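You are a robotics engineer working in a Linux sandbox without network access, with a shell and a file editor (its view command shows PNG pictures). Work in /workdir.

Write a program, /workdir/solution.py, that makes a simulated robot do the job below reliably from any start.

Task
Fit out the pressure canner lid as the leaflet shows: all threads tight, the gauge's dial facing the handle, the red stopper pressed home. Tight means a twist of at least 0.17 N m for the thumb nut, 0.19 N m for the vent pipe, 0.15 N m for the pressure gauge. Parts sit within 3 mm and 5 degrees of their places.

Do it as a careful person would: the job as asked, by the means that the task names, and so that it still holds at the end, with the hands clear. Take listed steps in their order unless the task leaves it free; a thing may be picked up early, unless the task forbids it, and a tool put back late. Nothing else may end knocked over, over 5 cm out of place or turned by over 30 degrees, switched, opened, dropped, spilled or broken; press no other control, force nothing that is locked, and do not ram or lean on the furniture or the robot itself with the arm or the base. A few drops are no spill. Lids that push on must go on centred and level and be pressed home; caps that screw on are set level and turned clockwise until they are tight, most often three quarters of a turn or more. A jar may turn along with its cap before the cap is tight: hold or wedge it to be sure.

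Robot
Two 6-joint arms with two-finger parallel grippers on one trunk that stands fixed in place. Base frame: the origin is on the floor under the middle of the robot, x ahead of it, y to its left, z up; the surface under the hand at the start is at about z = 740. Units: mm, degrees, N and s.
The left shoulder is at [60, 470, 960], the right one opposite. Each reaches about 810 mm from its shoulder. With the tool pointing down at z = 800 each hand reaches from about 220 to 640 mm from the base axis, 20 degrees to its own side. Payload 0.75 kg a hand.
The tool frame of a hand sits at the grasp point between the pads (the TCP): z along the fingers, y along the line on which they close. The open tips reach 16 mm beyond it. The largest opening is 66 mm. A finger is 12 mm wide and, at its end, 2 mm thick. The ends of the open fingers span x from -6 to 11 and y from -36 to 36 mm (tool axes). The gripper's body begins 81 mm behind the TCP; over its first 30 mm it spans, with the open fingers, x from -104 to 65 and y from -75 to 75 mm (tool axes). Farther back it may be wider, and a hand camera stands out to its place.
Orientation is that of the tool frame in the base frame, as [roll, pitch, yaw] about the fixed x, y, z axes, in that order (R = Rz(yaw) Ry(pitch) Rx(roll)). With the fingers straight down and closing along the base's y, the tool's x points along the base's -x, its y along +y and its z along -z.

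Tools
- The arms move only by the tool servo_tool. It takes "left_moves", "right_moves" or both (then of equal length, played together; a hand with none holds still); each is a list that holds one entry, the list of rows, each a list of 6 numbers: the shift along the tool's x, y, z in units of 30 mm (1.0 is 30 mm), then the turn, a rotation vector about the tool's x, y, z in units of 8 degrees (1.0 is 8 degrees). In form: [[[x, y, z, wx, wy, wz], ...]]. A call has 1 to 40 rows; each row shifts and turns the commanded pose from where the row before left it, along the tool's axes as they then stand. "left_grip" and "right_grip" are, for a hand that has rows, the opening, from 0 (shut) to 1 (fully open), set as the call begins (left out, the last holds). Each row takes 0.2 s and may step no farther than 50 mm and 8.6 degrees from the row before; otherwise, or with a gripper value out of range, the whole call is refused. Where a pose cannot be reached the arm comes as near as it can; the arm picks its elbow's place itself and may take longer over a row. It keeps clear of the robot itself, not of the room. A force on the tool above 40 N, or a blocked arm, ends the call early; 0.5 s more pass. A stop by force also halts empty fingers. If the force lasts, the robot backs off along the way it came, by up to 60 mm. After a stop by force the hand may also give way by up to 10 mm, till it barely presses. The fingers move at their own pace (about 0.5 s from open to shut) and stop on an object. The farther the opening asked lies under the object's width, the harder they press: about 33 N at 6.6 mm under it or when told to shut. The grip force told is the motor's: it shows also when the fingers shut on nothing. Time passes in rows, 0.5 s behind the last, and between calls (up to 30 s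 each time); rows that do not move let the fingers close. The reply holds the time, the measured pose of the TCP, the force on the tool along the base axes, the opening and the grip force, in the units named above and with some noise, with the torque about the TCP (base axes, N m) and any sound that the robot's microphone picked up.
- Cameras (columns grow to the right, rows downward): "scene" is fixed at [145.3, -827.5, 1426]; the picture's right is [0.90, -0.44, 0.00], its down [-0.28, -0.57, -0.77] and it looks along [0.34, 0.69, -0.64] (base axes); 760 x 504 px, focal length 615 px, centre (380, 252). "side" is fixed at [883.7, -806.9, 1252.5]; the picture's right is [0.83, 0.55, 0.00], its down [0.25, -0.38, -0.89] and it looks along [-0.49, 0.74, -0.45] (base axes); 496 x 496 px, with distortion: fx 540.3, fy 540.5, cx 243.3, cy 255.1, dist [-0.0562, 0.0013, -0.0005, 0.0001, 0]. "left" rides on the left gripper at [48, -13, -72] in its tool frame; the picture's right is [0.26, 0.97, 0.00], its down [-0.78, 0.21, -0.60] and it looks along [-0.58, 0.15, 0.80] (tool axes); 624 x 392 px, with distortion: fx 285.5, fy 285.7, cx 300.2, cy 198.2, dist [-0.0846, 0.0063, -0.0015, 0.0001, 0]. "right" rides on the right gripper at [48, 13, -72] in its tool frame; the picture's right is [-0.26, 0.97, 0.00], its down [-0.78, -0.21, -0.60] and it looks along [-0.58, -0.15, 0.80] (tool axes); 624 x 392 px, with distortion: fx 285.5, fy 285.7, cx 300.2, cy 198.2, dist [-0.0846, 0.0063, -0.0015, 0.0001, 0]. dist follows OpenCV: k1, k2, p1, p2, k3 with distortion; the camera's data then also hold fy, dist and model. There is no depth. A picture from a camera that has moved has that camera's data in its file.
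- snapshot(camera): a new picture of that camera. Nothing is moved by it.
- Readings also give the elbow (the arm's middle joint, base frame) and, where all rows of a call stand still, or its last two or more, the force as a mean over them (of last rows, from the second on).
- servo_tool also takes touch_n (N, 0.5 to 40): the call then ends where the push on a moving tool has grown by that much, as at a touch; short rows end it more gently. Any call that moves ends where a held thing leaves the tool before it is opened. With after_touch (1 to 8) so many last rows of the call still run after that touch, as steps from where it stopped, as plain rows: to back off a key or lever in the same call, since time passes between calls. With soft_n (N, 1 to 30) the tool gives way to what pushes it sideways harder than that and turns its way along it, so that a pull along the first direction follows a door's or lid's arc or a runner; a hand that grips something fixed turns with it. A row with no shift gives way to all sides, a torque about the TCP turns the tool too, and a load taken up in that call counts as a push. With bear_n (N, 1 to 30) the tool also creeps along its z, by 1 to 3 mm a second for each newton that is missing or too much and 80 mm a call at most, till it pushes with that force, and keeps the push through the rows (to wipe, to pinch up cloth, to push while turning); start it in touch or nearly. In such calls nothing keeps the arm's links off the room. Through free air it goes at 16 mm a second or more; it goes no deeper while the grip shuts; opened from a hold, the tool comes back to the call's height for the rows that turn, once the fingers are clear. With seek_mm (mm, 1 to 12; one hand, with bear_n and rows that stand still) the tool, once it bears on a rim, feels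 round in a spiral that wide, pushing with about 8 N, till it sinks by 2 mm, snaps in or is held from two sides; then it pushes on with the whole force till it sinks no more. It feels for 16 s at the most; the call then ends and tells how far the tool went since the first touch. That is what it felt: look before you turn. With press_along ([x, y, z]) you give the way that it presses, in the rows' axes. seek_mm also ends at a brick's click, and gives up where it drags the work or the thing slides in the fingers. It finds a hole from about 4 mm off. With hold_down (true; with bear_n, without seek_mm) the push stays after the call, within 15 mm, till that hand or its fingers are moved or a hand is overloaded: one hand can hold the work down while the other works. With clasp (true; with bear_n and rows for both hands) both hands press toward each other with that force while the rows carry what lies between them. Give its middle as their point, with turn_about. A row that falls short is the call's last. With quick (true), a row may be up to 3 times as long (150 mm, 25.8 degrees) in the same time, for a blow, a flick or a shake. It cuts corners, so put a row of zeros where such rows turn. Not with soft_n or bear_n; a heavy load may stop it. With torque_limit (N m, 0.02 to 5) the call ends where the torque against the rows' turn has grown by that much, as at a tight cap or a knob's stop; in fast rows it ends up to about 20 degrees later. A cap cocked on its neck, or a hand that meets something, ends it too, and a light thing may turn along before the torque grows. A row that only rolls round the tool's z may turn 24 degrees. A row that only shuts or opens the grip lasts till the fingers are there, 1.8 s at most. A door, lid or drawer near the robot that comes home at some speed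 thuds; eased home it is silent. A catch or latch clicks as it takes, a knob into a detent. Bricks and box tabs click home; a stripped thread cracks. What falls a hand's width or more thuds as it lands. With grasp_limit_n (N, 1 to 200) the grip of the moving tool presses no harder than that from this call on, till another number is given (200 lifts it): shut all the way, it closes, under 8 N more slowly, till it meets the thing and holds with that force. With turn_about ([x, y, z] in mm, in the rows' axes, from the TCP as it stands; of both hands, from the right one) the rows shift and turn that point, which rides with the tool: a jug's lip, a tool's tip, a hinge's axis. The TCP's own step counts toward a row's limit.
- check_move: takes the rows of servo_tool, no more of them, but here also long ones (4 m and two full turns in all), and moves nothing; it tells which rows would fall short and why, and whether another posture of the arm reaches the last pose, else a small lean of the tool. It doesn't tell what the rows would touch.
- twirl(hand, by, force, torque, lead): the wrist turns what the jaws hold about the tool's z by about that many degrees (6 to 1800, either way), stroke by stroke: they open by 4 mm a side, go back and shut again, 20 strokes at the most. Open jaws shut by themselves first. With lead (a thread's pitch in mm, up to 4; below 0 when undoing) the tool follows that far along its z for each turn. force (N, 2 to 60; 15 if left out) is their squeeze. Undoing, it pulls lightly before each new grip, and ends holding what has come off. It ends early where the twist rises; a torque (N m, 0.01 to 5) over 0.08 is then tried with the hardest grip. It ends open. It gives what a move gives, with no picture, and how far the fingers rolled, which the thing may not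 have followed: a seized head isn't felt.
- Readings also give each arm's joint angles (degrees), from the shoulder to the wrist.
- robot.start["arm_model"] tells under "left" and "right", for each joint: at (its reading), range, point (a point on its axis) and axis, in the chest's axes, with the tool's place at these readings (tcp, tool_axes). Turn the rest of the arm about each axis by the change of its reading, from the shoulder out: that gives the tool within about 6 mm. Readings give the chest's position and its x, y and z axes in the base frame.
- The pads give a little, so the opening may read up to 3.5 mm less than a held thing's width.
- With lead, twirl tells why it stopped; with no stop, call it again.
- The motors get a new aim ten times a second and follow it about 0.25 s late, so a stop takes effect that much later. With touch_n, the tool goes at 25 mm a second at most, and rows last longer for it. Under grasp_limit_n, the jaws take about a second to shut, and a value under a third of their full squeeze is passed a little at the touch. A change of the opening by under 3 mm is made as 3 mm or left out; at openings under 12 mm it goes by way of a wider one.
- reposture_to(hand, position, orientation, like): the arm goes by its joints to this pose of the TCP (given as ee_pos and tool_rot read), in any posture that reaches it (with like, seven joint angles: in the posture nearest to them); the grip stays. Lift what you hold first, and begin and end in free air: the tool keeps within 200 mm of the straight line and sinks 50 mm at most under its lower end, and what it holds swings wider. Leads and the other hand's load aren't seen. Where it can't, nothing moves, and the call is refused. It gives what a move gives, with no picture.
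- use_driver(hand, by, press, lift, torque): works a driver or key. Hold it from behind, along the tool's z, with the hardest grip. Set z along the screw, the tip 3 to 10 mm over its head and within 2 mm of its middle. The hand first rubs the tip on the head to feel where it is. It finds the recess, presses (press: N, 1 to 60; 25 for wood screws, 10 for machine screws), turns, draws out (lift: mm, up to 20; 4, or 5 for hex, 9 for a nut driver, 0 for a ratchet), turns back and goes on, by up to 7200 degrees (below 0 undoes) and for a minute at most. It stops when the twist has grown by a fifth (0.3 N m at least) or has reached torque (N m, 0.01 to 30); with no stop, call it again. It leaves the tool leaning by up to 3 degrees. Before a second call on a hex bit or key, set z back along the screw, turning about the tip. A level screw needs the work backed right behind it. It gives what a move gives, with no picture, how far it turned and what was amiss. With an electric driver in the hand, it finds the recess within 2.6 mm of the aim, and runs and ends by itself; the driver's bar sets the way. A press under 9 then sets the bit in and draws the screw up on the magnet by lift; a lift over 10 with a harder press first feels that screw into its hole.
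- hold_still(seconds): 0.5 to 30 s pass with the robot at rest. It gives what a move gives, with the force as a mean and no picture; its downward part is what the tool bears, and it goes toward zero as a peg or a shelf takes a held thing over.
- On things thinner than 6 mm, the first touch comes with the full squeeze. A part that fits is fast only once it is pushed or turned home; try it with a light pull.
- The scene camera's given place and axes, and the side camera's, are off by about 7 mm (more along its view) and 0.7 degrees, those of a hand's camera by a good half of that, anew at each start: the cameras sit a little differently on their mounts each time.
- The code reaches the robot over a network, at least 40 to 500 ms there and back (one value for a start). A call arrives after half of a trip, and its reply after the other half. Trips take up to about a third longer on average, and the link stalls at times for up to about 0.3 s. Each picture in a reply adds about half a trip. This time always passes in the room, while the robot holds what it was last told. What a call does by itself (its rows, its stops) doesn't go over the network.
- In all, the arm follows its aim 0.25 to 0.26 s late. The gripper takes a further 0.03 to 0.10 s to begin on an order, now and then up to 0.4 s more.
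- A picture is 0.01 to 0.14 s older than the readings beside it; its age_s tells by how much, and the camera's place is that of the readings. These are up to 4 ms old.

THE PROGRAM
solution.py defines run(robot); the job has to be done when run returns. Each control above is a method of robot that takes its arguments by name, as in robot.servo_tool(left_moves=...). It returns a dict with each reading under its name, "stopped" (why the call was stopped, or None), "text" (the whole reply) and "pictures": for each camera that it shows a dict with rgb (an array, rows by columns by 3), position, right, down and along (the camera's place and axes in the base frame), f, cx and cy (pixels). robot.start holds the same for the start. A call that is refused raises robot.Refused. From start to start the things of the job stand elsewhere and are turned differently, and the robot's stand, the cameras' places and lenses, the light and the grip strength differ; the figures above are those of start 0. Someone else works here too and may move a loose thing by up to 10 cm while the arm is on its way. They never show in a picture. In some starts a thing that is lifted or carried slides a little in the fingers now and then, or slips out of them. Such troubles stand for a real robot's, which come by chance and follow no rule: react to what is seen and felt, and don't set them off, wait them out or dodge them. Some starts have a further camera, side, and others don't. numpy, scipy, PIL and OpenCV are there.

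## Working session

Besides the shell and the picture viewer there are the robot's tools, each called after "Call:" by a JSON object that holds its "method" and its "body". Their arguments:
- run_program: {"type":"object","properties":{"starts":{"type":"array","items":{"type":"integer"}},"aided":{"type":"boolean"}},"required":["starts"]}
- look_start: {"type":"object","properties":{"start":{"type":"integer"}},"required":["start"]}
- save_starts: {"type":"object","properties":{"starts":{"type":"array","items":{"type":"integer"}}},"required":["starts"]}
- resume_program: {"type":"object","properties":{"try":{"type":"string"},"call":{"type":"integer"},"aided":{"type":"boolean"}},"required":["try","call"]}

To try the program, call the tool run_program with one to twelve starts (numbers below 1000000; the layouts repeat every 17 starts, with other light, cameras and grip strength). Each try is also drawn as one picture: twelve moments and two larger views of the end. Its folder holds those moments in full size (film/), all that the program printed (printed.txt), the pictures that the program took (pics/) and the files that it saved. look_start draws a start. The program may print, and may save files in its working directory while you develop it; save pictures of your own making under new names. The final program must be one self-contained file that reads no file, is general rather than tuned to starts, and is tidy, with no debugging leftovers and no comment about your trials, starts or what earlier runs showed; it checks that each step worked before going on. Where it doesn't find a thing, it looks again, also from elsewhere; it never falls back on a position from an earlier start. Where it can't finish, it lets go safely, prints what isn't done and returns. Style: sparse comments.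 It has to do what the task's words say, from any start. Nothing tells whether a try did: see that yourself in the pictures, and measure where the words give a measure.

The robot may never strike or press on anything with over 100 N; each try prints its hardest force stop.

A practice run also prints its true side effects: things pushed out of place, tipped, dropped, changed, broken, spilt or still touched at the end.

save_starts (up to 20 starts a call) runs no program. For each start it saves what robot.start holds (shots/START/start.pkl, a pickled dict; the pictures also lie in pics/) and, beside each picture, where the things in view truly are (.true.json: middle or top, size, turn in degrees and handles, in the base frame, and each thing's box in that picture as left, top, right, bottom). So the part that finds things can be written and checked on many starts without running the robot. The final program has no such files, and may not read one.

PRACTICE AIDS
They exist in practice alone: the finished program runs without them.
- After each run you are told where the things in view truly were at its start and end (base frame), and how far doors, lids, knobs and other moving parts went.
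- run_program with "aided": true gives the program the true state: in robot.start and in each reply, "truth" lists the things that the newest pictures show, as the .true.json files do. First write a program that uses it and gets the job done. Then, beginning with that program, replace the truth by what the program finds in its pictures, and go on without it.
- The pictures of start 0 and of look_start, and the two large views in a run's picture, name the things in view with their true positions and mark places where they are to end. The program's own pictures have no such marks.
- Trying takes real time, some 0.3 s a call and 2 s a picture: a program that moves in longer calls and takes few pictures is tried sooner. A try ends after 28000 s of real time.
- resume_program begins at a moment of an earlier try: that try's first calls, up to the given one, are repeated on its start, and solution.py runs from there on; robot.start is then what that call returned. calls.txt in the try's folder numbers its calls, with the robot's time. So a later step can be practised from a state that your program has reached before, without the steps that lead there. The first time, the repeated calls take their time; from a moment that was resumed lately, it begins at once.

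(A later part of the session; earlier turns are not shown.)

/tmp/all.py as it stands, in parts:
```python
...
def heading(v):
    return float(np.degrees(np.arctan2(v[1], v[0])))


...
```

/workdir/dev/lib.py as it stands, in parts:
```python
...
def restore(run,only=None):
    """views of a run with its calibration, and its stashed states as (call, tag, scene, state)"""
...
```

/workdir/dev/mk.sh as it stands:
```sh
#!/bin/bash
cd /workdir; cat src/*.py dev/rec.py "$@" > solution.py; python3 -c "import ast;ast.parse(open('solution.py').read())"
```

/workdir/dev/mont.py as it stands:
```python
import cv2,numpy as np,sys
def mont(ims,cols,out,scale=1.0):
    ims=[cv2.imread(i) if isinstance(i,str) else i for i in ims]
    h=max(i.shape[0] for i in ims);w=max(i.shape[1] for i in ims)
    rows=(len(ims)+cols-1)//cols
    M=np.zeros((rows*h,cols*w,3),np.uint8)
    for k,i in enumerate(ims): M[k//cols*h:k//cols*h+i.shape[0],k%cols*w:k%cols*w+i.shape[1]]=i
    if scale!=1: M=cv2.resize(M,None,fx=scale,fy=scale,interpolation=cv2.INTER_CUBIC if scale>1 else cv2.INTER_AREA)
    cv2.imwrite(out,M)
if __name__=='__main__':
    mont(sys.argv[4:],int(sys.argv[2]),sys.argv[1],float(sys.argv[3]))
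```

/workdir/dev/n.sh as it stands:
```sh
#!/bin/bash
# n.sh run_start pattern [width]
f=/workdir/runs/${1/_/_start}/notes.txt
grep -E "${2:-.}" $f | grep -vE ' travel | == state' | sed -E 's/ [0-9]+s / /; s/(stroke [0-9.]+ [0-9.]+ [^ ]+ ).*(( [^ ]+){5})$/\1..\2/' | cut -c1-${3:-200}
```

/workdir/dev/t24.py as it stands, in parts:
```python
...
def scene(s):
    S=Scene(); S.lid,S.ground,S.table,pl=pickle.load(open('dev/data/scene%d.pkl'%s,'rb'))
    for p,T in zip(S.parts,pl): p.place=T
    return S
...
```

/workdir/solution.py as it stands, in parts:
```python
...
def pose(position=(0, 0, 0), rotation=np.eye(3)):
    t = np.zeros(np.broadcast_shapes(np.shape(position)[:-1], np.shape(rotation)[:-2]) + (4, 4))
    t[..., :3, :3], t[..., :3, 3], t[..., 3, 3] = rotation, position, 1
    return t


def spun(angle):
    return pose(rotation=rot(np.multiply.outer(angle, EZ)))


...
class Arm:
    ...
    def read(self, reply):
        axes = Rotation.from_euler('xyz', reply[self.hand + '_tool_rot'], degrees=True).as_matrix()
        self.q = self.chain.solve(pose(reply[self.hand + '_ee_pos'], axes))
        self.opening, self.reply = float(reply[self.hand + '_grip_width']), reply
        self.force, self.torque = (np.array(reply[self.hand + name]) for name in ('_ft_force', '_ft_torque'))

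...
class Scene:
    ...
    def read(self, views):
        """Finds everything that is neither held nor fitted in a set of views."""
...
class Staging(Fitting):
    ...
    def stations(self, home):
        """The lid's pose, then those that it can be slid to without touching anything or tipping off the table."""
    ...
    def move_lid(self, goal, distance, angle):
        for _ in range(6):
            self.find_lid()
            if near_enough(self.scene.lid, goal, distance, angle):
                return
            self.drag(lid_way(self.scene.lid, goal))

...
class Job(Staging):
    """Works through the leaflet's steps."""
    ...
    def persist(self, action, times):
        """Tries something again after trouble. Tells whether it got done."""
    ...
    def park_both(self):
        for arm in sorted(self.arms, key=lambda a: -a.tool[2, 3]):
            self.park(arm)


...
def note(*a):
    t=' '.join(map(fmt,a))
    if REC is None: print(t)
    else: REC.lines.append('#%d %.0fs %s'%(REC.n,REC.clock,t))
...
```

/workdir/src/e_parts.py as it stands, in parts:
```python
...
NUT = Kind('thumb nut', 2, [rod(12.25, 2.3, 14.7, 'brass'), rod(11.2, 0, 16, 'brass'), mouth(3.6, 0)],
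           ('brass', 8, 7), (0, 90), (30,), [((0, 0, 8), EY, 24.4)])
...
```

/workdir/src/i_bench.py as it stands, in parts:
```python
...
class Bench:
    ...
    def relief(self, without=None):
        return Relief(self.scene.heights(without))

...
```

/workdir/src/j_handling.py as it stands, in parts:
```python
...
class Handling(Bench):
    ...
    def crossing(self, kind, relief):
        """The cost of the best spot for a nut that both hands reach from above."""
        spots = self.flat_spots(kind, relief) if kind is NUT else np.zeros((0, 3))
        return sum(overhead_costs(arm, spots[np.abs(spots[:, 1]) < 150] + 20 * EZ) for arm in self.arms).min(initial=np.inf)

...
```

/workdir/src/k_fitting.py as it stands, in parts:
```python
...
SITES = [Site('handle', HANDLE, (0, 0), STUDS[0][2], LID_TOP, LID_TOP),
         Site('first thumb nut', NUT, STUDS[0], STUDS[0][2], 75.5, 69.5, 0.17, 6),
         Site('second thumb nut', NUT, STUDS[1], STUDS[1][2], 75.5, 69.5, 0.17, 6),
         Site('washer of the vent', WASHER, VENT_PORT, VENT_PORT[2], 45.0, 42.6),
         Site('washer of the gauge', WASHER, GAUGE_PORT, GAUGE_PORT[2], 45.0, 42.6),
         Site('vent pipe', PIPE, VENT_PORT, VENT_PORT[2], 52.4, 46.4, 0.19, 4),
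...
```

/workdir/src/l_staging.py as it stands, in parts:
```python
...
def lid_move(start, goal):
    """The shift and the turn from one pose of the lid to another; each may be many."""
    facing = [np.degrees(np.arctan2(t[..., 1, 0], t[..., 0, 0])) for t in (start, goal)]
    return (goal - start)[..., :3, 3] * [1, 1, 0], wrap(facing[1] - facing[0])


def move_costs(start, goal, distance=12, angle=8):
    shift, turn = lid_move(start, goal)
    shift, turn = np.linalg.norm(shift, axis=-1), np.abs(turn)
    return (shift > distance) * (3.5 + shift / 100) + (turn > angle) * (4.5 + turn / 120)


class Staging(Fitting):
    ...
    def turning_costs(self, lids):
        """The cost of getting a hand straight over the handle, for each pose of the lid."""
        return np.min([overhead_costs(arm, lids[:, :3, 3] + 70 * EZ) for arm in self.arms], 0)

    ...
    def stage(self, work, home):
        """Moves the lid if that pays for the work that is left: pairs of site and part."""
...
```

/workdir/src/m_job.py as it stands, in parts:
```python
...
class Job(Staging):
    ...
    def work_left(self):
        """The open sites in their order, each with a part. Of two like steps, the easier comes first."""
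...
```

```bash
cd /workdir && cat > dev/lint.py <<'E'
import ast,sys,builtins,dis,types,re
src=open(sys.argv[1] if len(sys.argv)>1 else 'solution.py').read(); g={}
code=compile(src,'s','exec'); exec(code,g)
used=set(); attrs=set(); stored=set()
def walk(c):
    for i in dis.get_instructions(c):
        if i.opname in('LOAD_GLOBAL','LOAD_NAME'):
            used.add(i.argval)
            if i.opname=='LOAD_GLOBAL' and i.argval not in g and not hasattr(builtins,i.argval): print('undefined',i.argval,c.co_name)
    for k in c.co_consts:
        if isinstance(k,types.CodeType): walk(k)
walk(code)
t=ast.parse(src)
for n in ast.walk(t):
    if isinstance(n,ast.Attribute): (attrs if isinstance(n.ctx,ast.Load) else stored).add(n.attr)
print('unused globals',[k for k in g if k not in used and not k.startswith('__')])
meth={f.name for c in ast.walk(t) if isinstance(c,ast.ClassDef) for f in c.body if isinstance(f,ast.FunctionDef)}
print('unused methods',[m for m in meth if m not in attrs and not m.startswith('__')]); print('unread attrs',stored-attrs)
selfs={n.attr for n in ast.walk(t) if isinstance(n,ast.Attribute) and isinstance(n.value,ast.Name) and n.value.id in('self','arm','scene','part','site','kind','view','grasp','hand','giver','taker','relief')}
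print('unknown attrs',selfs-meth-stored)
for f in ast.walk(t):
    if isinstance(f,ast.FunctionDef):
        L={n.id for n in ast.walk(f) if isinstance(n,ast.Name) and isinstance(n.ctx,ast.Load)}
        S={n.id for n in ast.walk(f) if isinstance(n,ast.Name) and isinstance(n.ctx,ast.Store)}|{a.arg for a in f.args.args}
        u=S-L-{'_','self'}
        if u: print('unused in',f.name,u)
print('long lines',sum(len(l)>130 for l in src.split('\n')))
E
cat > dev/e16.py <<'E'
def experiment(r):
    b=Job(r); b.persist(b.survey,2); b.persist(b.step,3)
    home=b.home
    for want,turn in ((-60,75),(-90,-100)):
        lids=b.stations(home)
        target=pose(home[:3,3]+[want,0,0],home[:3,:3])@spun(turn)
        goal=lids[move_costs(lids,target,0,0).argmin()]
        goal=pose(goal[:3,3],target[:3,:3]) if b.turning_costs(goal[None])[0]<4 else goal
        note('GOAL',(goal-home)[:3,3],lid_move(home,goal)[1])
        b.persist(lambda: b.move_lid(goal,12,8),2)
        note('GOT',*lid_move(b.scene.lid,goal))
    b.persist(b.return_lid,2); note('GOT',*lid_move(b.scene.lid,home)); b.park_both()
E
dev/mk.sh dev/e16.py && python3 dev/lint.py; cat dev/t45.py | head -30; cat dev/t44.py | head -30
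```

```text
unused globals ['run']
unused methods ['work', 'on_level']
unread attrs {'lastreply', 'wide'}
unknown attrs {'SPREAD'}
unused in edge_misses {'outward'}
unused in stash {'robots', 'replies'}
unused in run {'REC'}
unused in pick {'views'}
unused in regrip {'scene'}
long lines 28
exec(open('/workdir/dev/t44.py').read().split("if __name__")[0])
ims=[]; shape0=build([12.25,2.6,14.7,11.2,16])
for k in (0,8,10,16,18,1,5,9):
    view=W[k]; mid=apply(view.ih,NUT.middle); in_hand=pose(mid,rot(180*EX))@pose(-NUT.middle)
    pad=view.tool@pose([PAD,0,11]); way=cross(EY,apply(inverse(pad),view.eye)); axes=pad[:3,:3]@rot(heading(way[::-2])*EY)
    shape=moved(shape0,inverse(pad)@view.tool@in_hand); shifts=np.outer(steps(3,1),axes[:,2])
    start=shifted(pad,shifts[match(shape,pad,view,shifts).argmax()])
    place,share,_=fit(shape,start,[view],(0.15,0.6,2,1.5,2,1.5),REACHES[2:],axes)
    P=apply(place,outline(shape,apply(inverse(place),view.eye))[0])
    ims.append(label(crop(view,pad[:3,3],18,290,[(P,(255,0,255))]),'%d %d %.2f %s'%(view.start,view.call,share,mid.round(1))))
mont(ims,4,'/workdir/v/a.png')
exec(open('/workdir/dev/lib.py').read())
import re
W=[]
for s in (0,1,3,5,7,11):
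    calls=[]
    for l in open('/workdir/runs/023_start%d/notes.txt'%s):
        m=re.match(r'#(\d+) \S+ hold thumb nut (fresh)',l)
        if m: calls.append(int(m.group(1)))
    calls=calls[:5]
    V,L,mod,S=restore('023_%d'%s,only=lambda n:n in calls)
    for v in V:
        k=[x for x in L['kept'] if x[0]==v.call][0]; ih=inverse(v.tool)@k[2]
        if ih[2,2]<-0.9: v.start=s; v.ih=ih; W.append(v)
pickle.dump([(v.start,v.call,v.ih) for v in W],open('/tmp/nuts.pkl','wb'))
print(len(W))
def score(shape0,sw=0):
    out=[]
    for view in W:
        mid=apply(view.ih,NUT.middle); in_hand=pose(mid,rot(180*EX))@pose(-NUT.middle)
        pad=view.tool@pose([PAD,0,11]); way=cross(EY,apply(inverse(pad),view.eye)); axes=pad[:3,:3]@rot(heading(way[::-2])*EY)
        shape=moved(shape0,inverse(pad)@view.tool@in_hand); shifts=np.outer(steps(3,1),axes[:,2])
        start=pad@pose(rotation=rot([0,sw,0])); start=shifted(start,shifts[match(shape,start,view,shifts).argmax()])
        place,share,_=fit(shape,start,[view],(0.15,0.6,2,1.5,2,1.5),REACHES[2:],axes)
        out.append(share/2+match(shape,place,view)[0])
    return np.array(out)
def build(p): return [rod(p[0],p[1],p[2],'brass'),rod(p[3],0,p[4],'brass'),mouth(3.6,0)]
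if __name__=='__main__':
    print('old',score(NUT.shape).mean(),score(NUT.shape,-8).mean(),score(NUT.shape,-16).mean())
    p=np.array([12.1,1.8,13.8,11.3,16.]); best=score(build(p)).mean(); print(p,best)
    for st in (0.5,0.25,0.25,0.12):
```

```bash
cd /workdir && cat > dev/t46.py <<'E'
exec(open('/workdir/dev/lib.py').read())
def note(*a): print('  ',*a)
class Fake:
    def __init__(s,L): s.start=L['start']
def job(run,tag):
    V,L,mod,S=restore(run,only=lambda n:False)
    n,t,sc,st=[x for x in S if x[1]==tag][0]
    b=Job(Fake(L)); b.scene=sc; b.home=st['home']
    for a in b.arms: a.model=mod[a.hand]; a.chain=a.model.chain
    for p in sc.parts: p.arm=None
    b.done=[s for s in SITES if any(x[1]=='done '+s.name and x[0]<=n for x in S)]
    return b
if __name__=='__main__':
  for r in sys.argv[1:]:
    b=job('023_'+r,'done handle'); b.move_lid=lambda *a:print('MOVE')
    t=time.time(); w=b.work_left(); print(r,[s.name for s,p in w][:2],b.home[:2,3],heading(b.home[:3,0])); b.stage(w,b.home); print('   t',time.time()-t,'crossing',b.crossing(NUT,b.relief()))
E
python3 dev/t46.py 3 7 0 1 5 11
```

```text
3 ['first thumb nut', 'second thumb nut'] [525.21  -2.53] 4.272191789341601
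   stage 38 103.42320060247462 39.00242638843251 [-90.  20.] -0.5068851328023368
MOVE
   t 34.543060064315796 crossing inf
7 ['first thumb nut', 'second thumb nut'] [406.54  18.36] 0.2906953180503841
   stage 131 36.78257766404431 36.78257766404431 [ 0.56 -0.16] -0.05971379544138917
   t 1.4872784614562988 crossing 1.1251520455008281
0 ['second thumb nut', 'first thumb nut'] [ 505.7  -107.48] 2.461962699655626
   stage 53 66.69360293800602 66.69360293800602 [ 0.49 -0.05] 0.05439845620254379
   t 1.4114837646484375 crossing 0.0
1 ['second thumb nut', 'first thumb nut'] [403.71 -88.63] -1.9823847399314745
   stage 118 42.32820848350499 42.32820848350499 [0.76 0.11] 0.06964909777441418
   t 1.4969823360443115 crossing 0.0
5 ['second thumb nut', 'first thumb nut'] [455.6  -49.21] -82.41986699298407
   stage 210 43.53272031473752 34.042917672173886 [-90.  40.] 0.057731379294875075
MOVE
   t 1.6067488193511963 crossing 0.0
11 ['second thumb nut', 'first thumb nut'] [523.71 -97.25] 0.31589671808929465
   stage 132 52.667228096414085 47.851564478030525 [-120.   20.] -0.016993561863040685
MOVE
   t 1.5500891208648682 crossing 0.0
```

Call:
{"method": "run_program", "body": {"starts": [3,5,2,8], "aided": true}}

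```text
start 3: the program ran to its end; ended at 456 s after 267 calls; force stops 0; side effects: none; picture: runs/024_start3/film.png
truly, at the start (base frame, mm): canner lid middle [516.0, -2.0, 780.0], turned -86.0 degrees; bridge handle middle [679.0, 291.0, 763.0], turned 24.0 degrees; sealing washer middle [475.0, 310.0, 759.0], turned -90.0 degrees; sealing washer middle [475.0, 250.0, 759.0], turned -90.0 degrees; pressure regulator middle [563.0, -233.0, 773.0], turned -133.0 degrees; weight ring middle [409.0, -313.0, 755.0], turned -6.0 degrees; weight ring middle [479.0, -366.0, 755.0], turned 175.0 degrees; thumb nut middle [421.0, 193.0, 758.0], turned 143.0 degrees; thumb nut middle [360.0, 252.0, 758.0], turned -14.0 degrees; vent pipe middle [417.0, 378.0, 759.0], turned -16.0 degrees; pressure gauge middle [543.0, -387.0, 761.0], turned 169.0 degrees; safety stopper middle [518.0, 263.0, 759.0], turned -130.0 degrees; canner parts board middle [505.0, 280.0, 751.0], turned -90.0 degrees; canner parts board middle [505.0, -280.0, 749.0], turned -90.0 degrees
truly, at the end (base frame, mm): canner lid middle [516.0, -2.0, 780.0], turned -86.0 degrees; bridge handle middle [735.0, 258.0, 752.0], turned 8.0 degrees; sealing washer middle [475.0, 310.0, 759.0], turned -90.0 degrees; sealing washer middle [475.0, 250.0, 759.0], turned -90.0 degrees; pressure regulator middle [563.0, -233.0, 773.0], turned -133.0 degrees; weight ring middle [409.0, -313.0, 755.0], turned -6.0 degrees; weight ring middle [479.0, -366.0, 755.0], turned 175.0 degrees; thumb nut middle [421.0, 193.0, 758.0], turned 143.0 degrees; thumb nut middle [360.0, 252.0, 758.0], turned -14.0 degrees; vent pipe middle [417.0, 378.0, 759.0], turned -16.0 degrees; pressure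 gauge middle [543.0, -387.0, 761.0], turned 169.0 degrees; safety stopper middle [518.0, 263.0, 759.0], turned -130.0 degrees; canner parts board middle [505.0, 280.0, 751.0], turned -90.0 degrees; canner parts board middle [505.0, -280.0, 749.0], turned -90.0 degrees
Setback: no grasp gets the handle to its place
Setback: no grasp gets the handle to its place
Setback: no grasp gets the handle to its place
Setback: the fingers did not close on the handle
Setback: the fingers did not close on the handle
Setback: the fingers did not close on the handle
Setback: the fingers did not close on the handle
calls 267 clock 456 real 537 cpu 69

start 5: the program ran to its end; ended at 1987 s after 1163 calls; force stops 0; side effects: none; picture: runs/024_start5/film.png
truly, at the start (base frame, mm): canner lid middle [458.0, -47.0, 780.0], turned -172.0 degrees; bridge handle middle [642.0, 274.0, 757.0], turned -108.0 degrees; sealing washer middle [404.0, 285.0, 759.0], turned -83.0 degrees; sealing washer middle [411.0, 226.0, 759.0], turned -83.0 degrees; pressure regulator middle [312.0, -295.0, 773.0], turned -163.0 degrees; weight ring middle [453.0, -402.0, 755.0], turned 133.0 degrees; weight ring middle [393.0, -289.0, 755.0], turned 1.0 degrees; thumb nut middle [465.0, 345.0, 758.0], turned 120.0 degrees; thumb nut middle [299.0, 208.0, 758.0], turned -113.0 degrees; vent pipe middle [296.0, 330.0, 759.0], turned 99.0 degrees; pressure gauge middle [330.0, -385.0, 761.0], turned 173.0 degrees; safety stopper middle [330.0, 165.0, 759.0], turned -23.0 degrees; canner parts board middle [451.0, -335.0, 749.0], turned -93.0 degrees; canner parts board middle [438.0, 259.0, 751.0], turned -83.0 degrees; canner lid leaflet middle [730.0, -87.0, 873.0],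 turned -91.0 degrees
truly, at the end (base frame, mm): canner lid middle [402.0, -49.0, 780.0], turned 175.0 degrees; bridge handle middle [402.0, -50.0, 793.0], turned 175.0 degrees; sealing washer middle [404.0, 285.0, 759.0], turned -83.0 degrees; sealing washer middle [411.0, 226.0, 759.0], turned -83.0 degrees; pressure regulator middle [312.0, -295.0, 773.0], turned -163.0 degrees; weight ring middle [453.0, -402.0, 755.0], turned 133.0 degrees; weight ring middle [393.0, -289.0, 755.0], turned 1.0 degrees; thumb nut middle [465.0, 345.0, 758.0], turned 120.0 degrees; thumb nut middle [299.0, 208.0, 758.0], turned -113.0 degrees; vent pipe middle [296.0, 330.0, 759.0], turned 99.0 degrees; pressure gauge middle [330.0, -385.0, 761.0], turned 173.0 degrees; safety stopper middle [330.0, 165.0, 759.0], turned -23.0 degrees; canner parts board middle [451.0, -335.0, 749.0], turned -93.0 degrees; canner parts board middle [438.0, 259.0, 751.0], turned -83.0 degrees
calls 1163 clock 1986 real 2367 cpu 354

start 2: the program ran to its end; ended at 2255 s after 1232 calls; force stops 0; side effects: none; picture: runs/024_start2/film.png
truly, at the start (base frame, mm): canner lid middle [450.0, -7.0, 780.0], turned -90.0 degrees; bridge handle middle [562.0, 345.0, 767.0], turned -120.0 degrees; sealing washer middle [425.0, 310.0, 759.0], turned -90.0 degrees; sealing washer middle [425.0, 250.0, 759.0], turned -90.0 degrees; pressure regulator middle [433.0, -389.0, 773.0], turned -94.0 degrees; weight ring middle [308.0, -299.0, 755.0], turned 176.0 degrees; weight ring middle [497.0, -291.0, 755.0], turned 12.0 degrees; thumb nut middle [294.0, 193.0, 753.0], turned 161.0 degrees; thumb nut middle [346.0, 401.0, 753.0], turned -68.0 degrees; vent pipe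 middle [490.0, 231.0, 759.0], turned 25.0 degrees; pressure gauge middle [345.0, -231.0, 761.0], turned 60.0 degrees; safety stopper middle [415.0, 176.0, 759.0], turned -97.0 degrees; canner parts board middle [455.0, -280.0, 749.0], turned -90.0 degrees; canner parts board middle [455.0, 280.0, 751.0], turned -90.0 degrees; canner lid leaflet middle [723.0, 26.0, 873.0], turned -89.0 degrees
truly, at the end (base frame, mm): canner lid middle [365.0, -7.0, 780.0], turned -104.0 degrees; bridge handle middle [365.0, -7.0, 793.0], turned -105.0 degrees; sealing washer middle [425.0, 310.0, 759.0], turned -90.0 degrees; sealing washer middle [425.0, 250.0, 759.0], turned -90.0 degrees; pressure regulator middle [433.0, -389.0, 773.0], turned -94.0 degrees; weight ring middle [308.0, -299.0, 755.0], turned 176.0 degrees; weight ring middle [497.0, -291.0, 755.0], turned 12.0 degrees; thumb nut middle [294.0, 193.0, 753.0], turned 161.0 degrees; thumb nut middle [346.0, 401.0, 753.0], turned -68.0 degrees; vent pipe middle [491.0, 230.0, 759.0], turned -8.0 degrees; pressure gauge middle [345.0, -231.0, 761.0], turned 60.0 degrees; safety stopper middle [415.0, 176.0, 759.0], turned -97.0 degrees; canner parts board middle [455.0, 280.0, 751.0], turned -90.0 degrees; canner parts board middle [455.0, -280.0, 749.0], turned -90.0 degrees
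Setback: stopped in row 9 (right hand): the arm was blocked (hand on something outside); the commanded pose is now the measured one
calls 1232 clock 2255 real 2605 cpu 362

start 8: the program ran to its end; ended at 1958 s after 934 calls; force stops 0; side effects: none; picture: runs/024_start8/film.png
truly, at the start (base frame, mm): canner lid middle [522.0, -8.0, 780.0], turned -89.0 degrees; bridge handle middle [619.0, 283.0, 767.0], turned -76.0 degrees; sealing washer middle [480.0, 298.0, 759.0], turned -92.0 degrees; sealing washer middle [477.0, 238.0, 759.0], turned -92.0 degrees; pressure regulator middle [643.0, -306.0, 773.0], turned -55.0 degrees; weight ring middle [411.0, -282.0, 755.0], turned 87.0 degrees; weight ring middle [403.0, -363.0, 755.0], turned -177.0 degrees; thumb nut middle [345.0, 263.0, 753.0], turned -136.0 degrees; thumb nut middle [474.0, 361.0, 758.0], turned 73.0 degrees; vent pipe middle [408.0, 329.0, 759.0], turned -168.0 degrees; pressure gauge middle [495.0, -317.0, 761.0], turned 154.0 degrees; safety stopper middle [452.0, 183.0, 759.0], turned -175.0 degrees; canner parts board middle [506.0, -282.0, 749.0], turned -91.0 degrees; canner parts board middle [509.0, 266.0, 751.0], turned -92.0 degrees; canner lid leaflet middle [778.0, 27.0, 873.0], turned -89.0 degrees
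truly, at the end (base frame, mm): canner lid middle [437.0, -9.0, 780.0], turned -102.0 degrees; bridge handle middle [438.0, -8.0, 793.0], turned -102.0 degrees; sealing washer middle [480.0, 298.0, 759.0], turned -92.0 degrees; sealing washer middle [477.0, 238.0, 759.0], turned -92.0 degrees; pressure regulator middle [643.0, -306.0, 773.0], turned -55.0 degrees; weight ring middle [411.0, -282.0, 755.0], turned 87.0 degrees; weight ring middle [403.0, -363.0, 755.0], turned -177.0 degrees; thumb nut middle [346.0, 263.0, 753.0], turned -136.0 degrees; thumb nut middle [474.0, 361.0, 758.0], turned 73.0 degrees; vent pipe middle [407.0, 330.0, 759.0], turned 159.0 degrees; pressure gauge middle [495.0, -317.0, 761.0], turned 154.0 degrees; safety stopper middle [452.0, 183.0, 759.0], turned -175.0 degrees; canner parts board middle [506.0, -282.0, 749.0], turned -91.0 degrees; canner parts board middle [509.0, 266.0, 751.0], turned -92.0 degrees
Setback: a pose is beyond the reach of the right arm
Setback: a pose is beyond the reach of the right arm
Setback: a pose is beyond the reach of the right arm
Setback: the fingers do not get round the handle
calls 934 clock 1957 real 2213 cpu 239
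```

```bash
cd /workdir; dev/n.sh 024_3 . 190 | head -60
```

```text
#80 calibrated 244 0.33 0.78
#80 find lid 0.68
#80 found handle 1.36 [688.2 292.2 761.9] 5.28
#80 found gauge 1.16 [552.3 -387.1 759.4] 90.00
#80 found weight ring 1.57 [417.6 -312.7 753.7] 0.00
#80 found weight ring 1.46 [488.0 -366.0 754.0] 0.00
#80 found regulator 1.34 [572.0 -232.9 771.8] 0.00
#80 found thumb nut 1.37 [429.5 193.9 756.3] 4.53
#80 found thumb nut 1.30 [368.6 252.7 756.2] 0.00
#80 found washer 1.80 [483.5 251.0 758.5] 0.00
#80 found washer 1.80 [483.7 311.1 758.5] 0.00
#80 found stopper 1.74 [526.6 264.0 758.1] 0.00
#80 found vent pipe 1.17 [424.7 379.3 760.0] 105.00
#80 STEP handle
#86 locate handle 0.07 0.36 [2.2 -1.7 0.5] 5.28 6.85 123.90
#98 found handle 1.16 [743.0 259.5 751.6] 90.00
#104 locate handle 1.21 1.21 [-0.2 0.2 0.1] 90.00 89.17 89.98
#104 TROUBLE no grasp gets the handle to its place
#110 STEP handle
#116 locate handle 1.14 1.13 [-0.2 -0.2 0.1] 89.17 90.03 89.99
#116 TROUBLE no grasp gets the handle to its place
#122 STEP handle
#128 locate handle 1.18 1.15 [-0.2 0.4 -0.3] 90.03 89.58 89.98
#128 TROUBLE no grasp gets the handle to its place
#128 GOAL [-60.0 0.0 0.0] 0.00
#140 lid 0.64 [-0.1 0.3 0.4] 0.10
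#140 drag left -2.77 1.00 30.00
#143 lid 0.72 [-0.1 -0.2 0.0] 0.07
#147 shut [-1.5 0.1 0.5] 0.00 21
#149 TROUBLE the fingers did not close on the handle
#165 lid 0.63 [0.5 0.3 -0.1] 0.09
#175 lid 0.59 [0.0 -0.7 0.1] 0.03
#175 drag left -2.74 1.00 30.00
#178 lid 0.74 [-0.5 0.4 0.0] 0.14
#185 shut [0.3 -1.7 -1.6] 0.00 21
#187 TROUBLE the fingers did not close on the handle
#187 GOT [-59.8 -0.1 -0.0] 0.14
#187 GOAL [-90.0 0.0 0.0] -0.14
#199 lid 0.68 [0.3 0.3 -0.0] 0.04
#205 lid 0.67 [-0.2 0.2 0.1] 0.03
#205 drag left -2.83 1.00 30.00
#208 lid 0.74 [-0.2 -0.5 -0.2] 0.06
#214 shut [0.9 0.1 -0.9] 0.00 21
#216 TROUBLE the fingers did not close on the handle
#232 lid 0.62 [-0.0 -0.1 0.2] 0.11
#240 lid 0.63 [0.2 0.2 -0.4] 0.17
#240 drag left -2.82 1.00 30.00
#245 lid 0.72 [0.1 -0.3 0.3] 0.07
#251 shut [0.1 -0.2 -0.8] 0.00 21
#253 TROUBLE the fingers did not close on the handle
#253 GOT [-90.0 0.3 -0.0] -0.06
#265 lid 0.65 [0.2 0.7 0.2] 0.10
#265 GOT [-0.1 -0.4 -0.0] 0.19
```

```bash
cd /workdir && dev/n.sh 024_5 'GOAL|GOT|drag|slid|spun|TROUBLE|!!| lid ' 170 | awk '/GOAL/{f=1} f' | head -120
```

```text
#123 GOAL [-60.0 0.0 0.0] 75.00
#129 lid 0.66 [0.1 0.3 -0.0] 0.05
#129 drag right -3.88 1.00 0.00
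#132 lid 0.74 [-0.1 -0.6 0.0] 0.14
#136   slid [44.3 1.4 0.0] -0.92 4.76 20.90 [25.2 13.4 -2.3]
#137   slid [29.8 0.8 0.0] -1.31 4.70 20.90 [21.8 13.9 -3.3]
#138   slid [16.0 0.7 0.0] -1.50 4.72 20.90 [20.3 12.2 -3.6]
#139   slid [2.5 0.0 0.0] -1.79 4.79 20.90 [21.0 12.5 -4.2]
#148 lid 0.55 [3.1 -1.4 0.1] 0.50
#148 drag right -4.00 1.00 0.00
#151 lid 0.60 [0.7 0.1 -0.2] 0.04
#154   spun 19.75 20.00 0.03 [-0.3 0.0 -0.8] -0.01 66.10 [-9.5 -11.0 0.9] [-0.0 -0.4 -0.9 0.0 0.3 -0.2]
#155   spun 40.05 39.75 0.00 [-0.0 -0.8 -1.4] 0.00 66.10 [-9.7 -12.0 0.4] [0.1 -0.5 -0.8 0.0 0.1 -0.0]
#156   spun 59.85 60.05 0.02 [-0.4 0.5 -0.2] -0.01 66.10 [-5.8 -6.5 2.7] [0.1 -0.4 -0.8 -0.1 0.1 -0.1]
#157   spun 79.84 79.85 0.02 [0.9 -0.2 1.4] -0.07 66.10 [-6.7 -9.6 -1.5] [0.0 -1.2 -0.7 0.1 0.1 -0.3]
#158   spun 90.34 90.39 0.03 [-0.6 -0.4 -1.7] -0.04 66.10 [-6.9 -8.9 1.6] [0.0 -0.6 -0.4 0.1 -0.1 -0.2]
#166 lid 0.14 [0.0 -1.4 0.3] 4.52
#172 lid 0.15 [0.2 -0.3 0.1] 4.34
#250 find lid 0.72
#250 drag right -4.00 1.00 0.00
#253 lid 0.60 [0.4 0.6 -0.5] 0.19
#256   spun 19.93 20.00 0.01 [0.6 0.1 -0.6] 0.01 66.10 [-7.6 -9.0 1.5] [0.1 -0.5 -0.7 -0.1 0.3 -0.2]
#257   spun 40.03 39.93 0.00 [1.1 -0.5 -1.0] -0.01 66.10 [-11.5 -13.6 1.4] [0.0 -0.6 -0.6 0.0 0.1 -0.2]
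#258   spun 59.94 60.03 0.01 [-0.4 0.1 -2.5] 0.03 66.10 [-10.1 -10.6 0.6] [0.1 -0.5 -1.0 -0.1 0.2 -0.1]
#259   spun 80.33 79.94 0.00 [0.6 -1.0 -0.9] 0.03 66.10 [6.5 7.3 -5.0] [0.1 -2.0 -1.0 -0.1 0.4 0.1]
#260   spun 90.12 90.12 0.00 [0.6 -0.1 0.6] 0.03 66.10 [-5.5 -6.8 -1.3] [-0.0 -1.2 -0.6 0.1 -0.0 -0.3]
#268 lid 0.15 [-1.1 -1.3 0.3] 4.68
#274 lid 0.15 [-1.1 -1.3 0.3] 4.73
#352 find lid 0.72
#352 drag right -4.00 1.00 0.00
#355 lid 0.62 [0.4 0.4 -0.3] 0.22
#359   spun 19.73 20.00 0.03 [0.3 -1.6 -1.1] -0.02 66.10 [-9.1 -10.7 2.2] [0.0 -0.4 -0.9 0.0 0.2 -0.3]
#360   spun 39.63 39.73 0.04 [0.7 -1.1 -1.4] 0.01 66.10 [-5.4 -7.5 2.6] [0.1 -0.6 -0.5 0.1 -0.1 -0.2]
#361   spun 59.53 59.63 0.06 [1.4 -0.2 -1.0] -0.03 66.10 [-8.2 -8.3 1.6] [0.1 -0.5 -0.5 -0.0 -0.2 -0.3]
#362   spun 79.53 79.53 0.06 [0.1 -0.7 -1.2] -0.06 66.10 [8.9 11.0 -3.7] [0.0 -2.1 -0.3 0.1 0.1 -0.4]
#363   spun 90.23 90.09 0.04 [0.1 -0.4 -0.3] 0.08 66.10 [10.1 11.6 -4.4] [0.0 -2.0 -0.6 0.2 0.1 -0.2]
#371 lid 0.15 [-0.3 -0.5 0.1] 4.28
#377 lid 0.15 [-0.2 -0.4 0.0] 4.27
#455 find lid 0.71
#455 drag right -4.00 1.00 0.00
#458 lid 0.62 [0.4 0.5 -0.6] 0.18
#461   spun 20.07 20.00 0.00 [0.5 -0.1 -0.9] -0.04 66.10 [-8.7 -11.9 1.9] [0.1 -0.5 -0.7 -0.1 0.2 -0.1]
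#462   spun 40.47 40.07 0.00 [0.4 -2.2 -0.6] 0.00 66.10 [-10.2 -12.3 1.6] [0.1 -0.4 -0.8 -0.1 0.1 0.1]
#463   spun 60.37 60.47 0.01 [-0.0 -0.8 -1.0] 0.00 66.10 [-7.9 -10.8 0.3] [0.2 -0.6 -0.6 0.0 -0.2 -0.2]
#464   spun 80.66 80.37 0.00 [0.8 -1.6 -0.1] 0.00 66.10 [0.5 0.4 -5.4] [0.1 -2.0 -0.7 0.0 -0.0 -0.1]
#465   spun 90.17 90.17 0.00 [0.0 -0.6 -0.8] 0.00 66.10 [-6.5 -8.6 1.5] [0.1 -0.5 -0.6 0.1 -0.1 -0.1]
#473 lid 0.15 [-0.6 0.2 0.3] 21.43
#479 lid 0.15 [0.1 -0.6 0.1] 2.59
#557 find lid 0.71
#557 GOT [-6.0 1.6 -0.0] 76.08
#557 GOAL [-90.0 0.0 0.0] -100.00
#563 lid 0.63 [0.1 0.5 -0.3] 0.06
#563 drag right -4.00 1.00 0.00
#566 lid 0.70 [-0.1 -0.0 -0.1] 0.04
#569   spun 20.09 20.00 0.00 [-0.4 -0.0 -2.0] -0.03 66.10 [10.6 14.6 -3.1] [-0.1 -2.1 -0.1 0.1 -0.0 0.1]
#570   spun 39.79 40.09 0.04 [-1.3 -0.6 -2.1] 0.05 66.10 [9.6 13.2 -5.2] [-0.2 -2.1 -0.2 0.1 0.2 0.3]
#571   spun 60.09 59.79 0.00 [-1.6 -1.1 -2.5] -0.03 66.10 [11.8 15.3 -4.1] [-0.1 -2.0 -0.4 0.1 0.2 0.1]
#572   spun 79.89 80.09 0.02 [-0.5 -1.7 -3.4] 0.03 66.10 [12.1 16.2 -4.3] [-0.1 -2.0 -0.5 0.0 0.1 0.3]
#573   spun 99.39 99.89 0.08 [-0.8 -0.4 -2.8] 0.07 66.10 [0.5 0.6 -5.0] [-0.1 -2.1 -0.2 0.1 -0.1 0.8]
#574   spun 105.59 112.87 0.96 [-1.5 -0.0 -0.2] 1.25 66.10 [10.3 12.0 -4.4] [-0.4 -2.0 0.1 0.5 -0.2 7.6]
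#575   spun 112.19 112.87 1.04 [-1.5 1.3 0.2] 1.27 66.10 [5.5 5.9 -4.4] [-1.0 -1.9 -0.5 0.5 -0.2 7.2]
#583 lid 0.14 [-0.0 -0.4 -0.0] 30.15
#589 lid 0.14 [0.2 -0.6 0.1] 3.85
#667 find lid 0.71
#667 drag right -4.00 1.00 0.00
#670 lid 0.69 [0.2 0.2 -0.3] 0.16
#673   spun 20.06 20.00 0.00 [-1.6 -0.5 -0.1] 0.00 66.10 [2.3 3.5 -4.4] [-0.2 -1.9 -0.8 0.1 0.1 -0.0]
#674   spun 40.15 40.06 0.00 [-0.1 -0.3 -1.6] -0.01 66.10 [7.3 9.7 -4.6] [-0.0 -2.0 -0.4 -0.0 0.2 0.0]
#675   spun 60.16 60.15 0.00 [-1.2 -1.2 -2.5] 0.01 66.10 [2.1 4.2 -5.2] [-0.1 -2.0 -0.5 0.1 -0.1 0.0]
#676   spun 80.16 80.16 0.00 [-0.6 0.2 -1.8] -0.01 66.10 [12.5 16.4 -3.6] [-0.1 -2.2 -0.1 0.1 -0.1 0.2]
#677   spun 99.66 100.16 0.06 [-0.6 -0.0 -1.9] 0.05 66.10 [7.2 7.7 -5.0] [-0.1 -1.9 -0.6 0.1 0.4 0.4]
#685 lid 0.12 [0.1 -0.2 -0.0] 3.84
#691 lid 0.15 [0.3 -0.3 -0.0] 3.97
#769 find lid 0.72
#769 drag right -4.00 1.00 0.00
#772 lid 0.69 [0.3 0.2 -0.6] 0.15
#775   spun 20.07 20.00 0.00 [-0.7 -0.6 -1.8] 0.02 66.10 [11.9 14.4 -3.6] [-0.1 -2.1 -0.1 -0.0 -0.1 0.1]
#776   spun 39.87 40.07 0.02 [0.2 -2.4 -3.2] 0.05 66.10 [11.6 13.9 -4.9] [-0.1 -2.2 -0.3 0.0 -0.1 0.2]
#777   spun 59.87 59.87 0.02 [-0.9 -0.9 -2.4] 0.01 66.10 [12.5 16.2 -4.4] [-0.1 -2.0 -0.4 0.0 0.1 0.3]
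#778   spun 79.78 79.87 0.04 [0.1 -1.3 -3.3] 0.03 66.10 [12.2 17.0 -3.7] [-0.1 -2.2 -0.3 -0.0 0.2 0.2]
#779   spun 99.58 99.78 0.06 [-1.4 0.2 -1.8] 0.07 66.10 [10.2 13.5 0.5] [-0.1 -1.9 -0.5 -0.1 0.3 0.5]
#787 lid 0.13 [1.4 -0.1 0.0] 33.95
#793 lid 0.15 [1.3 -1.3 0.1] 2.62
#871 find lid 0.71
#871 drag right -4.00 1.00 0.00
#874 lid 0.70 [-0.1 0.5 -0.5] 0.20
#880   spun 19.60 20.00 0.05 [-0.4 0.6 -0.8] 0.03 66.10 [10.8 14.6 -5.0] [-0.1 -2.1 -0.3 0.0 0.0 0.4]
#881   spun 39.90 39.60 0.01 [-0.7 0.1 -1.5] 0.00 66.10 [8.9 10.1 -4.6] [-0.1 -2.1 -0.1 0.1 -0.1 0.2]
#882   spun 59.60 59.90 0.05 [-0.2 -0.8 -1.8] 0.02 66.10 [11.6 14.1 -3.5] [-0.1 -2.1 -0.2 -0.1 -0.1 0.4]
#883   spun 79.90 79.60 0.01 [-1.2 -0.1 -1.1] -0.01 66.10 [7.4 8.4 -4.0] [-0.1 -1.9 -0.4 0.0 0.1 0.2]
#884   spun 99.00 99.90 0.12 [-2.1 -0.5 -2.1] 0.10 66.10 [5.3 7.7 -4.6] [-0.3 -2.0 -0.5 0.1 0.1 0.7]
#892 lid 0.13 [2.3 0.4 -0.0] 24.94
#898 lid 0.15 [3.4 -0.7 0.0] 3.19
#976 find lid 0.72
#976 drag right -4.00 1.00 0.00
#979 lid 0.66 [0.1 0.5 -0.6] 0.02
#982   spun 19.75 20.00 0.03 [-1.2 -0.2 -2.7] 0.04 66.10 [11.7 15.0 -3.5] [-0.1 -2.2 -0.1 0.2 -0.1 0.3]
#983   spun 39.85 39.75 0.02 [-0.8 -0.8 -2.6] 0.05 66.10 [11.3 13.5 -4.6] [-0.1 -2.2 -0.2 0.0 -0.1 0.2]
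#984   spun 59.55 59.85 0.05 [-0.6 0.4 -0.7] 0.08 66.10 [10.5 13.5 -4.9] [-0.1 -2.1 0.0 -0.2 0.1 0.6]
#985   spun 79.75 79.55 0.03 [-1.2 -1.1 -2.9] -0.04 66.10 [2.0 2.5 -4.9] [-0.1 -2.1 -0.4 0.2 0.0 0.2]
#986   spun 99.86 99.75 0.02 [-0.9 0.7 -2.0] 0.04 66.10 [11.4 14.6 -3.8] [-0.1 -2.2 -0.0 -0.0 0.0 0.3]
#994 lid 0.13 [1.1 -0.1 0.2] 24.66
#1000 lid 0.15 [2.1 -1.1 0.3] 2.43
#1078 find lid 0.71
#1078 GOT [-34.7 0.5 -0.0] -86.31
#1084 lid 0.62 [0.3 0.7 -0.3] 0.29
#1084 drag right -4.00 1.00 0.00
#1087 lid 0.66 [0.1 -0.1 -0.3] 0.16
#1092   spun 19.93 20.00 0.01 [0.0 0.1 0.2] -0.01 66.10 [-6.5 -7.2 2.0] [-0.0 -0.5 -0.6 -0.1 0.0 -0.2]
#1093   spun 28.14 27.97 0.00 [-0.4 -0.8 -0.3] -0.04 66.10 [1.8 2.8 -3.7] [0.0 -2.0 -0.2 -0.1 -0.2 -0.0]
#1101 lid 0.58 [0.3 0.9 0.2] 14.11
#1101 drag right -4.00 1.00 0.00
#1104 lid 0.67 [-0.7 -0.7 0.1] 0.00
#1107   spun 20.20 20.00 0.00 [0.6 0.4 -0.2] -0.05 66.10 [12.3 15.2 -4.7] [-0.0 -2.3 0.1 0.0 -0.3 0.0]
#1108   spun 27.81 27.79 0.00 [0.9 0.4 0.3] -0.05 66.10 [7.7 8.8 -4.2] [0.0 -2.3 0.3 -0.1 -0.4 -0.1]
#1116 lid 0.58 [-0.2 0.2 0.1] 13.81
#1116 drag right -4.00 1.00 0.00
#1119 lid 0.68 [-0.6 -0.5 0.2] 0.02
#1122   spun 20.09 20.00 0.00 [0.8 -0.4 -1.0] -0.04 66.10 [12.9 15.6 -3.6] [0.1 -2.3 0.1 0.0 -0.4 -0.1]
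#1123   spun 27.60 27.79 0.02 [0.4 0.3 -0.5] -0.06 66.10 [4.2 4.9 -4.9] [0.0 -2.1 -0.2 0.2 0.0 -0.4]
```

```bash
cd /workdir && dev/n.sh 024_2 'GOAL|GOT|drag|slid|spun.* [01]\.[1-9][0-9] \[|TROUBLE|!!|hand over|pick|put' 170 | head -50; echo; dev/n.sh 024_8 'GOAL|GOT|drag|slid|spun.* [01]\.[1-9][0-9] \[|TROUBLE|!!|hand over|pick|put' 170 | head -60
```

```text
#86 pick handle left 0.79 (0, 30, 27.5) lean 14.69 15.00
#120 GOAL [-60.0 0.0 0.0] 75.00
#126 drag right -3.74 1.00 15.00
#139   slid [47.0 -1.5 -0.9] -1.00 5.07 21.10 [22.1 12.4 0.1]
#140   slid [33.3 -2.9 -0.9] -1.23 5.12 21.10 [21.3 11.2 -4.2]
#141   slid [21.4 -3.3 -0.9] -1.73 5.40 21.10 [21.4 9.2 -3.7]
#142   slid [7.3 -2.2 -0.9] -1.90 5.39 21.10 [19.7 8.2 -4.4]
#143   slid [-1.5 -0.0 -0.9] -1.89 5.21 21.10 [19.9 7.8 -3.7]
#152 drag right -3.73 1.00 0.00
#258 drag right -3.76 1.00 0.00
#364 drag right -3.75 1.00 0.00
#466 drag right -3.76 1.00 0.00
#568 GOT [0.1 0.3 0.0] 76.24
#568 GOAL [-90.0 0.0 0.0] -100.00
#574 drag right -3.91 1.00 0.00
#583   slid [14.4 0.7 -0.5] -1.11 4.82 21.10 [20.2 12.6 -3.1]
#584   slid [0.3 0.2 -0.5] -1.31 4.81 21.10 [17.3 10.3 -4.2]
#593 drag right -4.00 1.00 0.00
#605 !! stopped in row 9 (right hand): the arm was blocked (hand on something outside); the commanded pose is now the measured one 
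#605 TROUBLE stopped in row 9 (right hand): the arm was blocked (hand on something outside); the commanded pose is now the measured one
#624 drag right -3.99 1.00 0.00
#635   spun 100.35 105.38 0.65 [-0.7 0.2 0.1] 0.85 66.00 [-1.0 -2.9 -2.8] [-0.1 -1.2 -0.8 -0.1 0.1 5.3]
#636   spun 100.36 105.38 1.25 [-0.6 0.1 0.1] 1.47 66.00 [9.3 12.4 1.1] [-0.8 -1.3 -0.4 0.8 -0.1 8.7]
#637   spun 106.09 105.38 1.16 [1.0 0.4 1.7] 1.31 66.00 [0.7 0.2 0.6] [-1.0 -1.2 -0.2 0.5 -0.5 7.3]
#729 drag right -3.99 1.00 0.00
#835 drag right -3.99 1.00 0.00
#937 drag right -3.99 1.00 0.00
#1043 drag right -3.99 1.00 0.00
#1145 GOT [-5.0 -0.1 0.0] -85.54
#1151 drag right -3.99 1.00 0.00
#1167 drag right -3.99 1.00 0.00
#1183 drag right -3.99 1.00 0.00
#1199 drag right -3.99 1.00 0.00
#1215 drag right -3.99 1.00 0.00
#1230 GOT [84.8 -0.0 0.0] 14.23

#86 pick handle left 2.66 (0, 30, 27.5) lean 29.58 30.00
#127 GOAL [-60.0 0.0 0.0] -0.13
#133 drag right -2.84 1.00 30.00
#140   slid [47.8 -2.8 -0.2] -0.50 5.17 21.10 [26.8 12.8 -4.4]
#141   slid [35.7 -3.3 -0.2] -0.70 5.43 21.10 [25.4 10.1 -4.3]
#142   slid [23.7 -3.4 -0.2] -0.59 5.69 21.10 [25.4 10.1 -4.0]
#143   slid [11.9 -2.7 -0.2] -0.97 5.97 21.10 [24.0 8.4 -4.5]
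#144   slid [-0.9 0.4 -0.2] -0.91 5.84 21.10 [21.3 6.3 -4.2]
#155 GOT [0.3 -0.9 -0.0] 0.17
#155 GOAL [-90.0 0.0 0.0] -100.00
#161 drag right -3.68 1.00 15.00
#171   slid [16.8 0.0 -1.0] -0.63 5.07 21.10 [22.4 12.3 -1.5]
#172   slid [3.0 -0.9 -1.0] -0.96 5.10 21.10 [23.0 11.6 -1.6]
#183 drag right -0.50 1.00 0.00
#196   spun 106.09 113.11 0.92 [-1.3 -0.4 2.0] 1.20 65.90 [-0.5 -3.1 -4.8] [-0.3 -1.9 -0.6 0.1 -0.2 7.4]
#197   spun 111.52 113.11 1.11 [-0.6 -0.2 1.4] 1.07 65.90 [-5.9 -7.8 -5.0] [-1.2 -2.2 -0.2 0.1 -0.2 6.9]
#293 drag right 0.29 1.00 0.00
#403 drag right 0.34 1.00 0.00
#418 TROUBLE a pose is beyond the reach of the right arm
#525 drag right 3.66 0.55 0.00
#635 drag right -0.12 1.00 0.00
#745 drag right -0.14 1.00 0.00
#760 TROUBLE a pose is beyond the reach of the right arm
#760 GOT [-8.2 0.1 0.0] -1.24
#865 drag right 0.54 1.00 0.00
#877 TROUBLE a pose is beyond the reach of the right arm
#900 drag right 0.09 1.00 0.00
#921 drag right 0.12 1.00 0.00
#932 TROUBLE the fingers do not get round the handle
#932 GOT [83.4 0.6 0.0] 12.55
```

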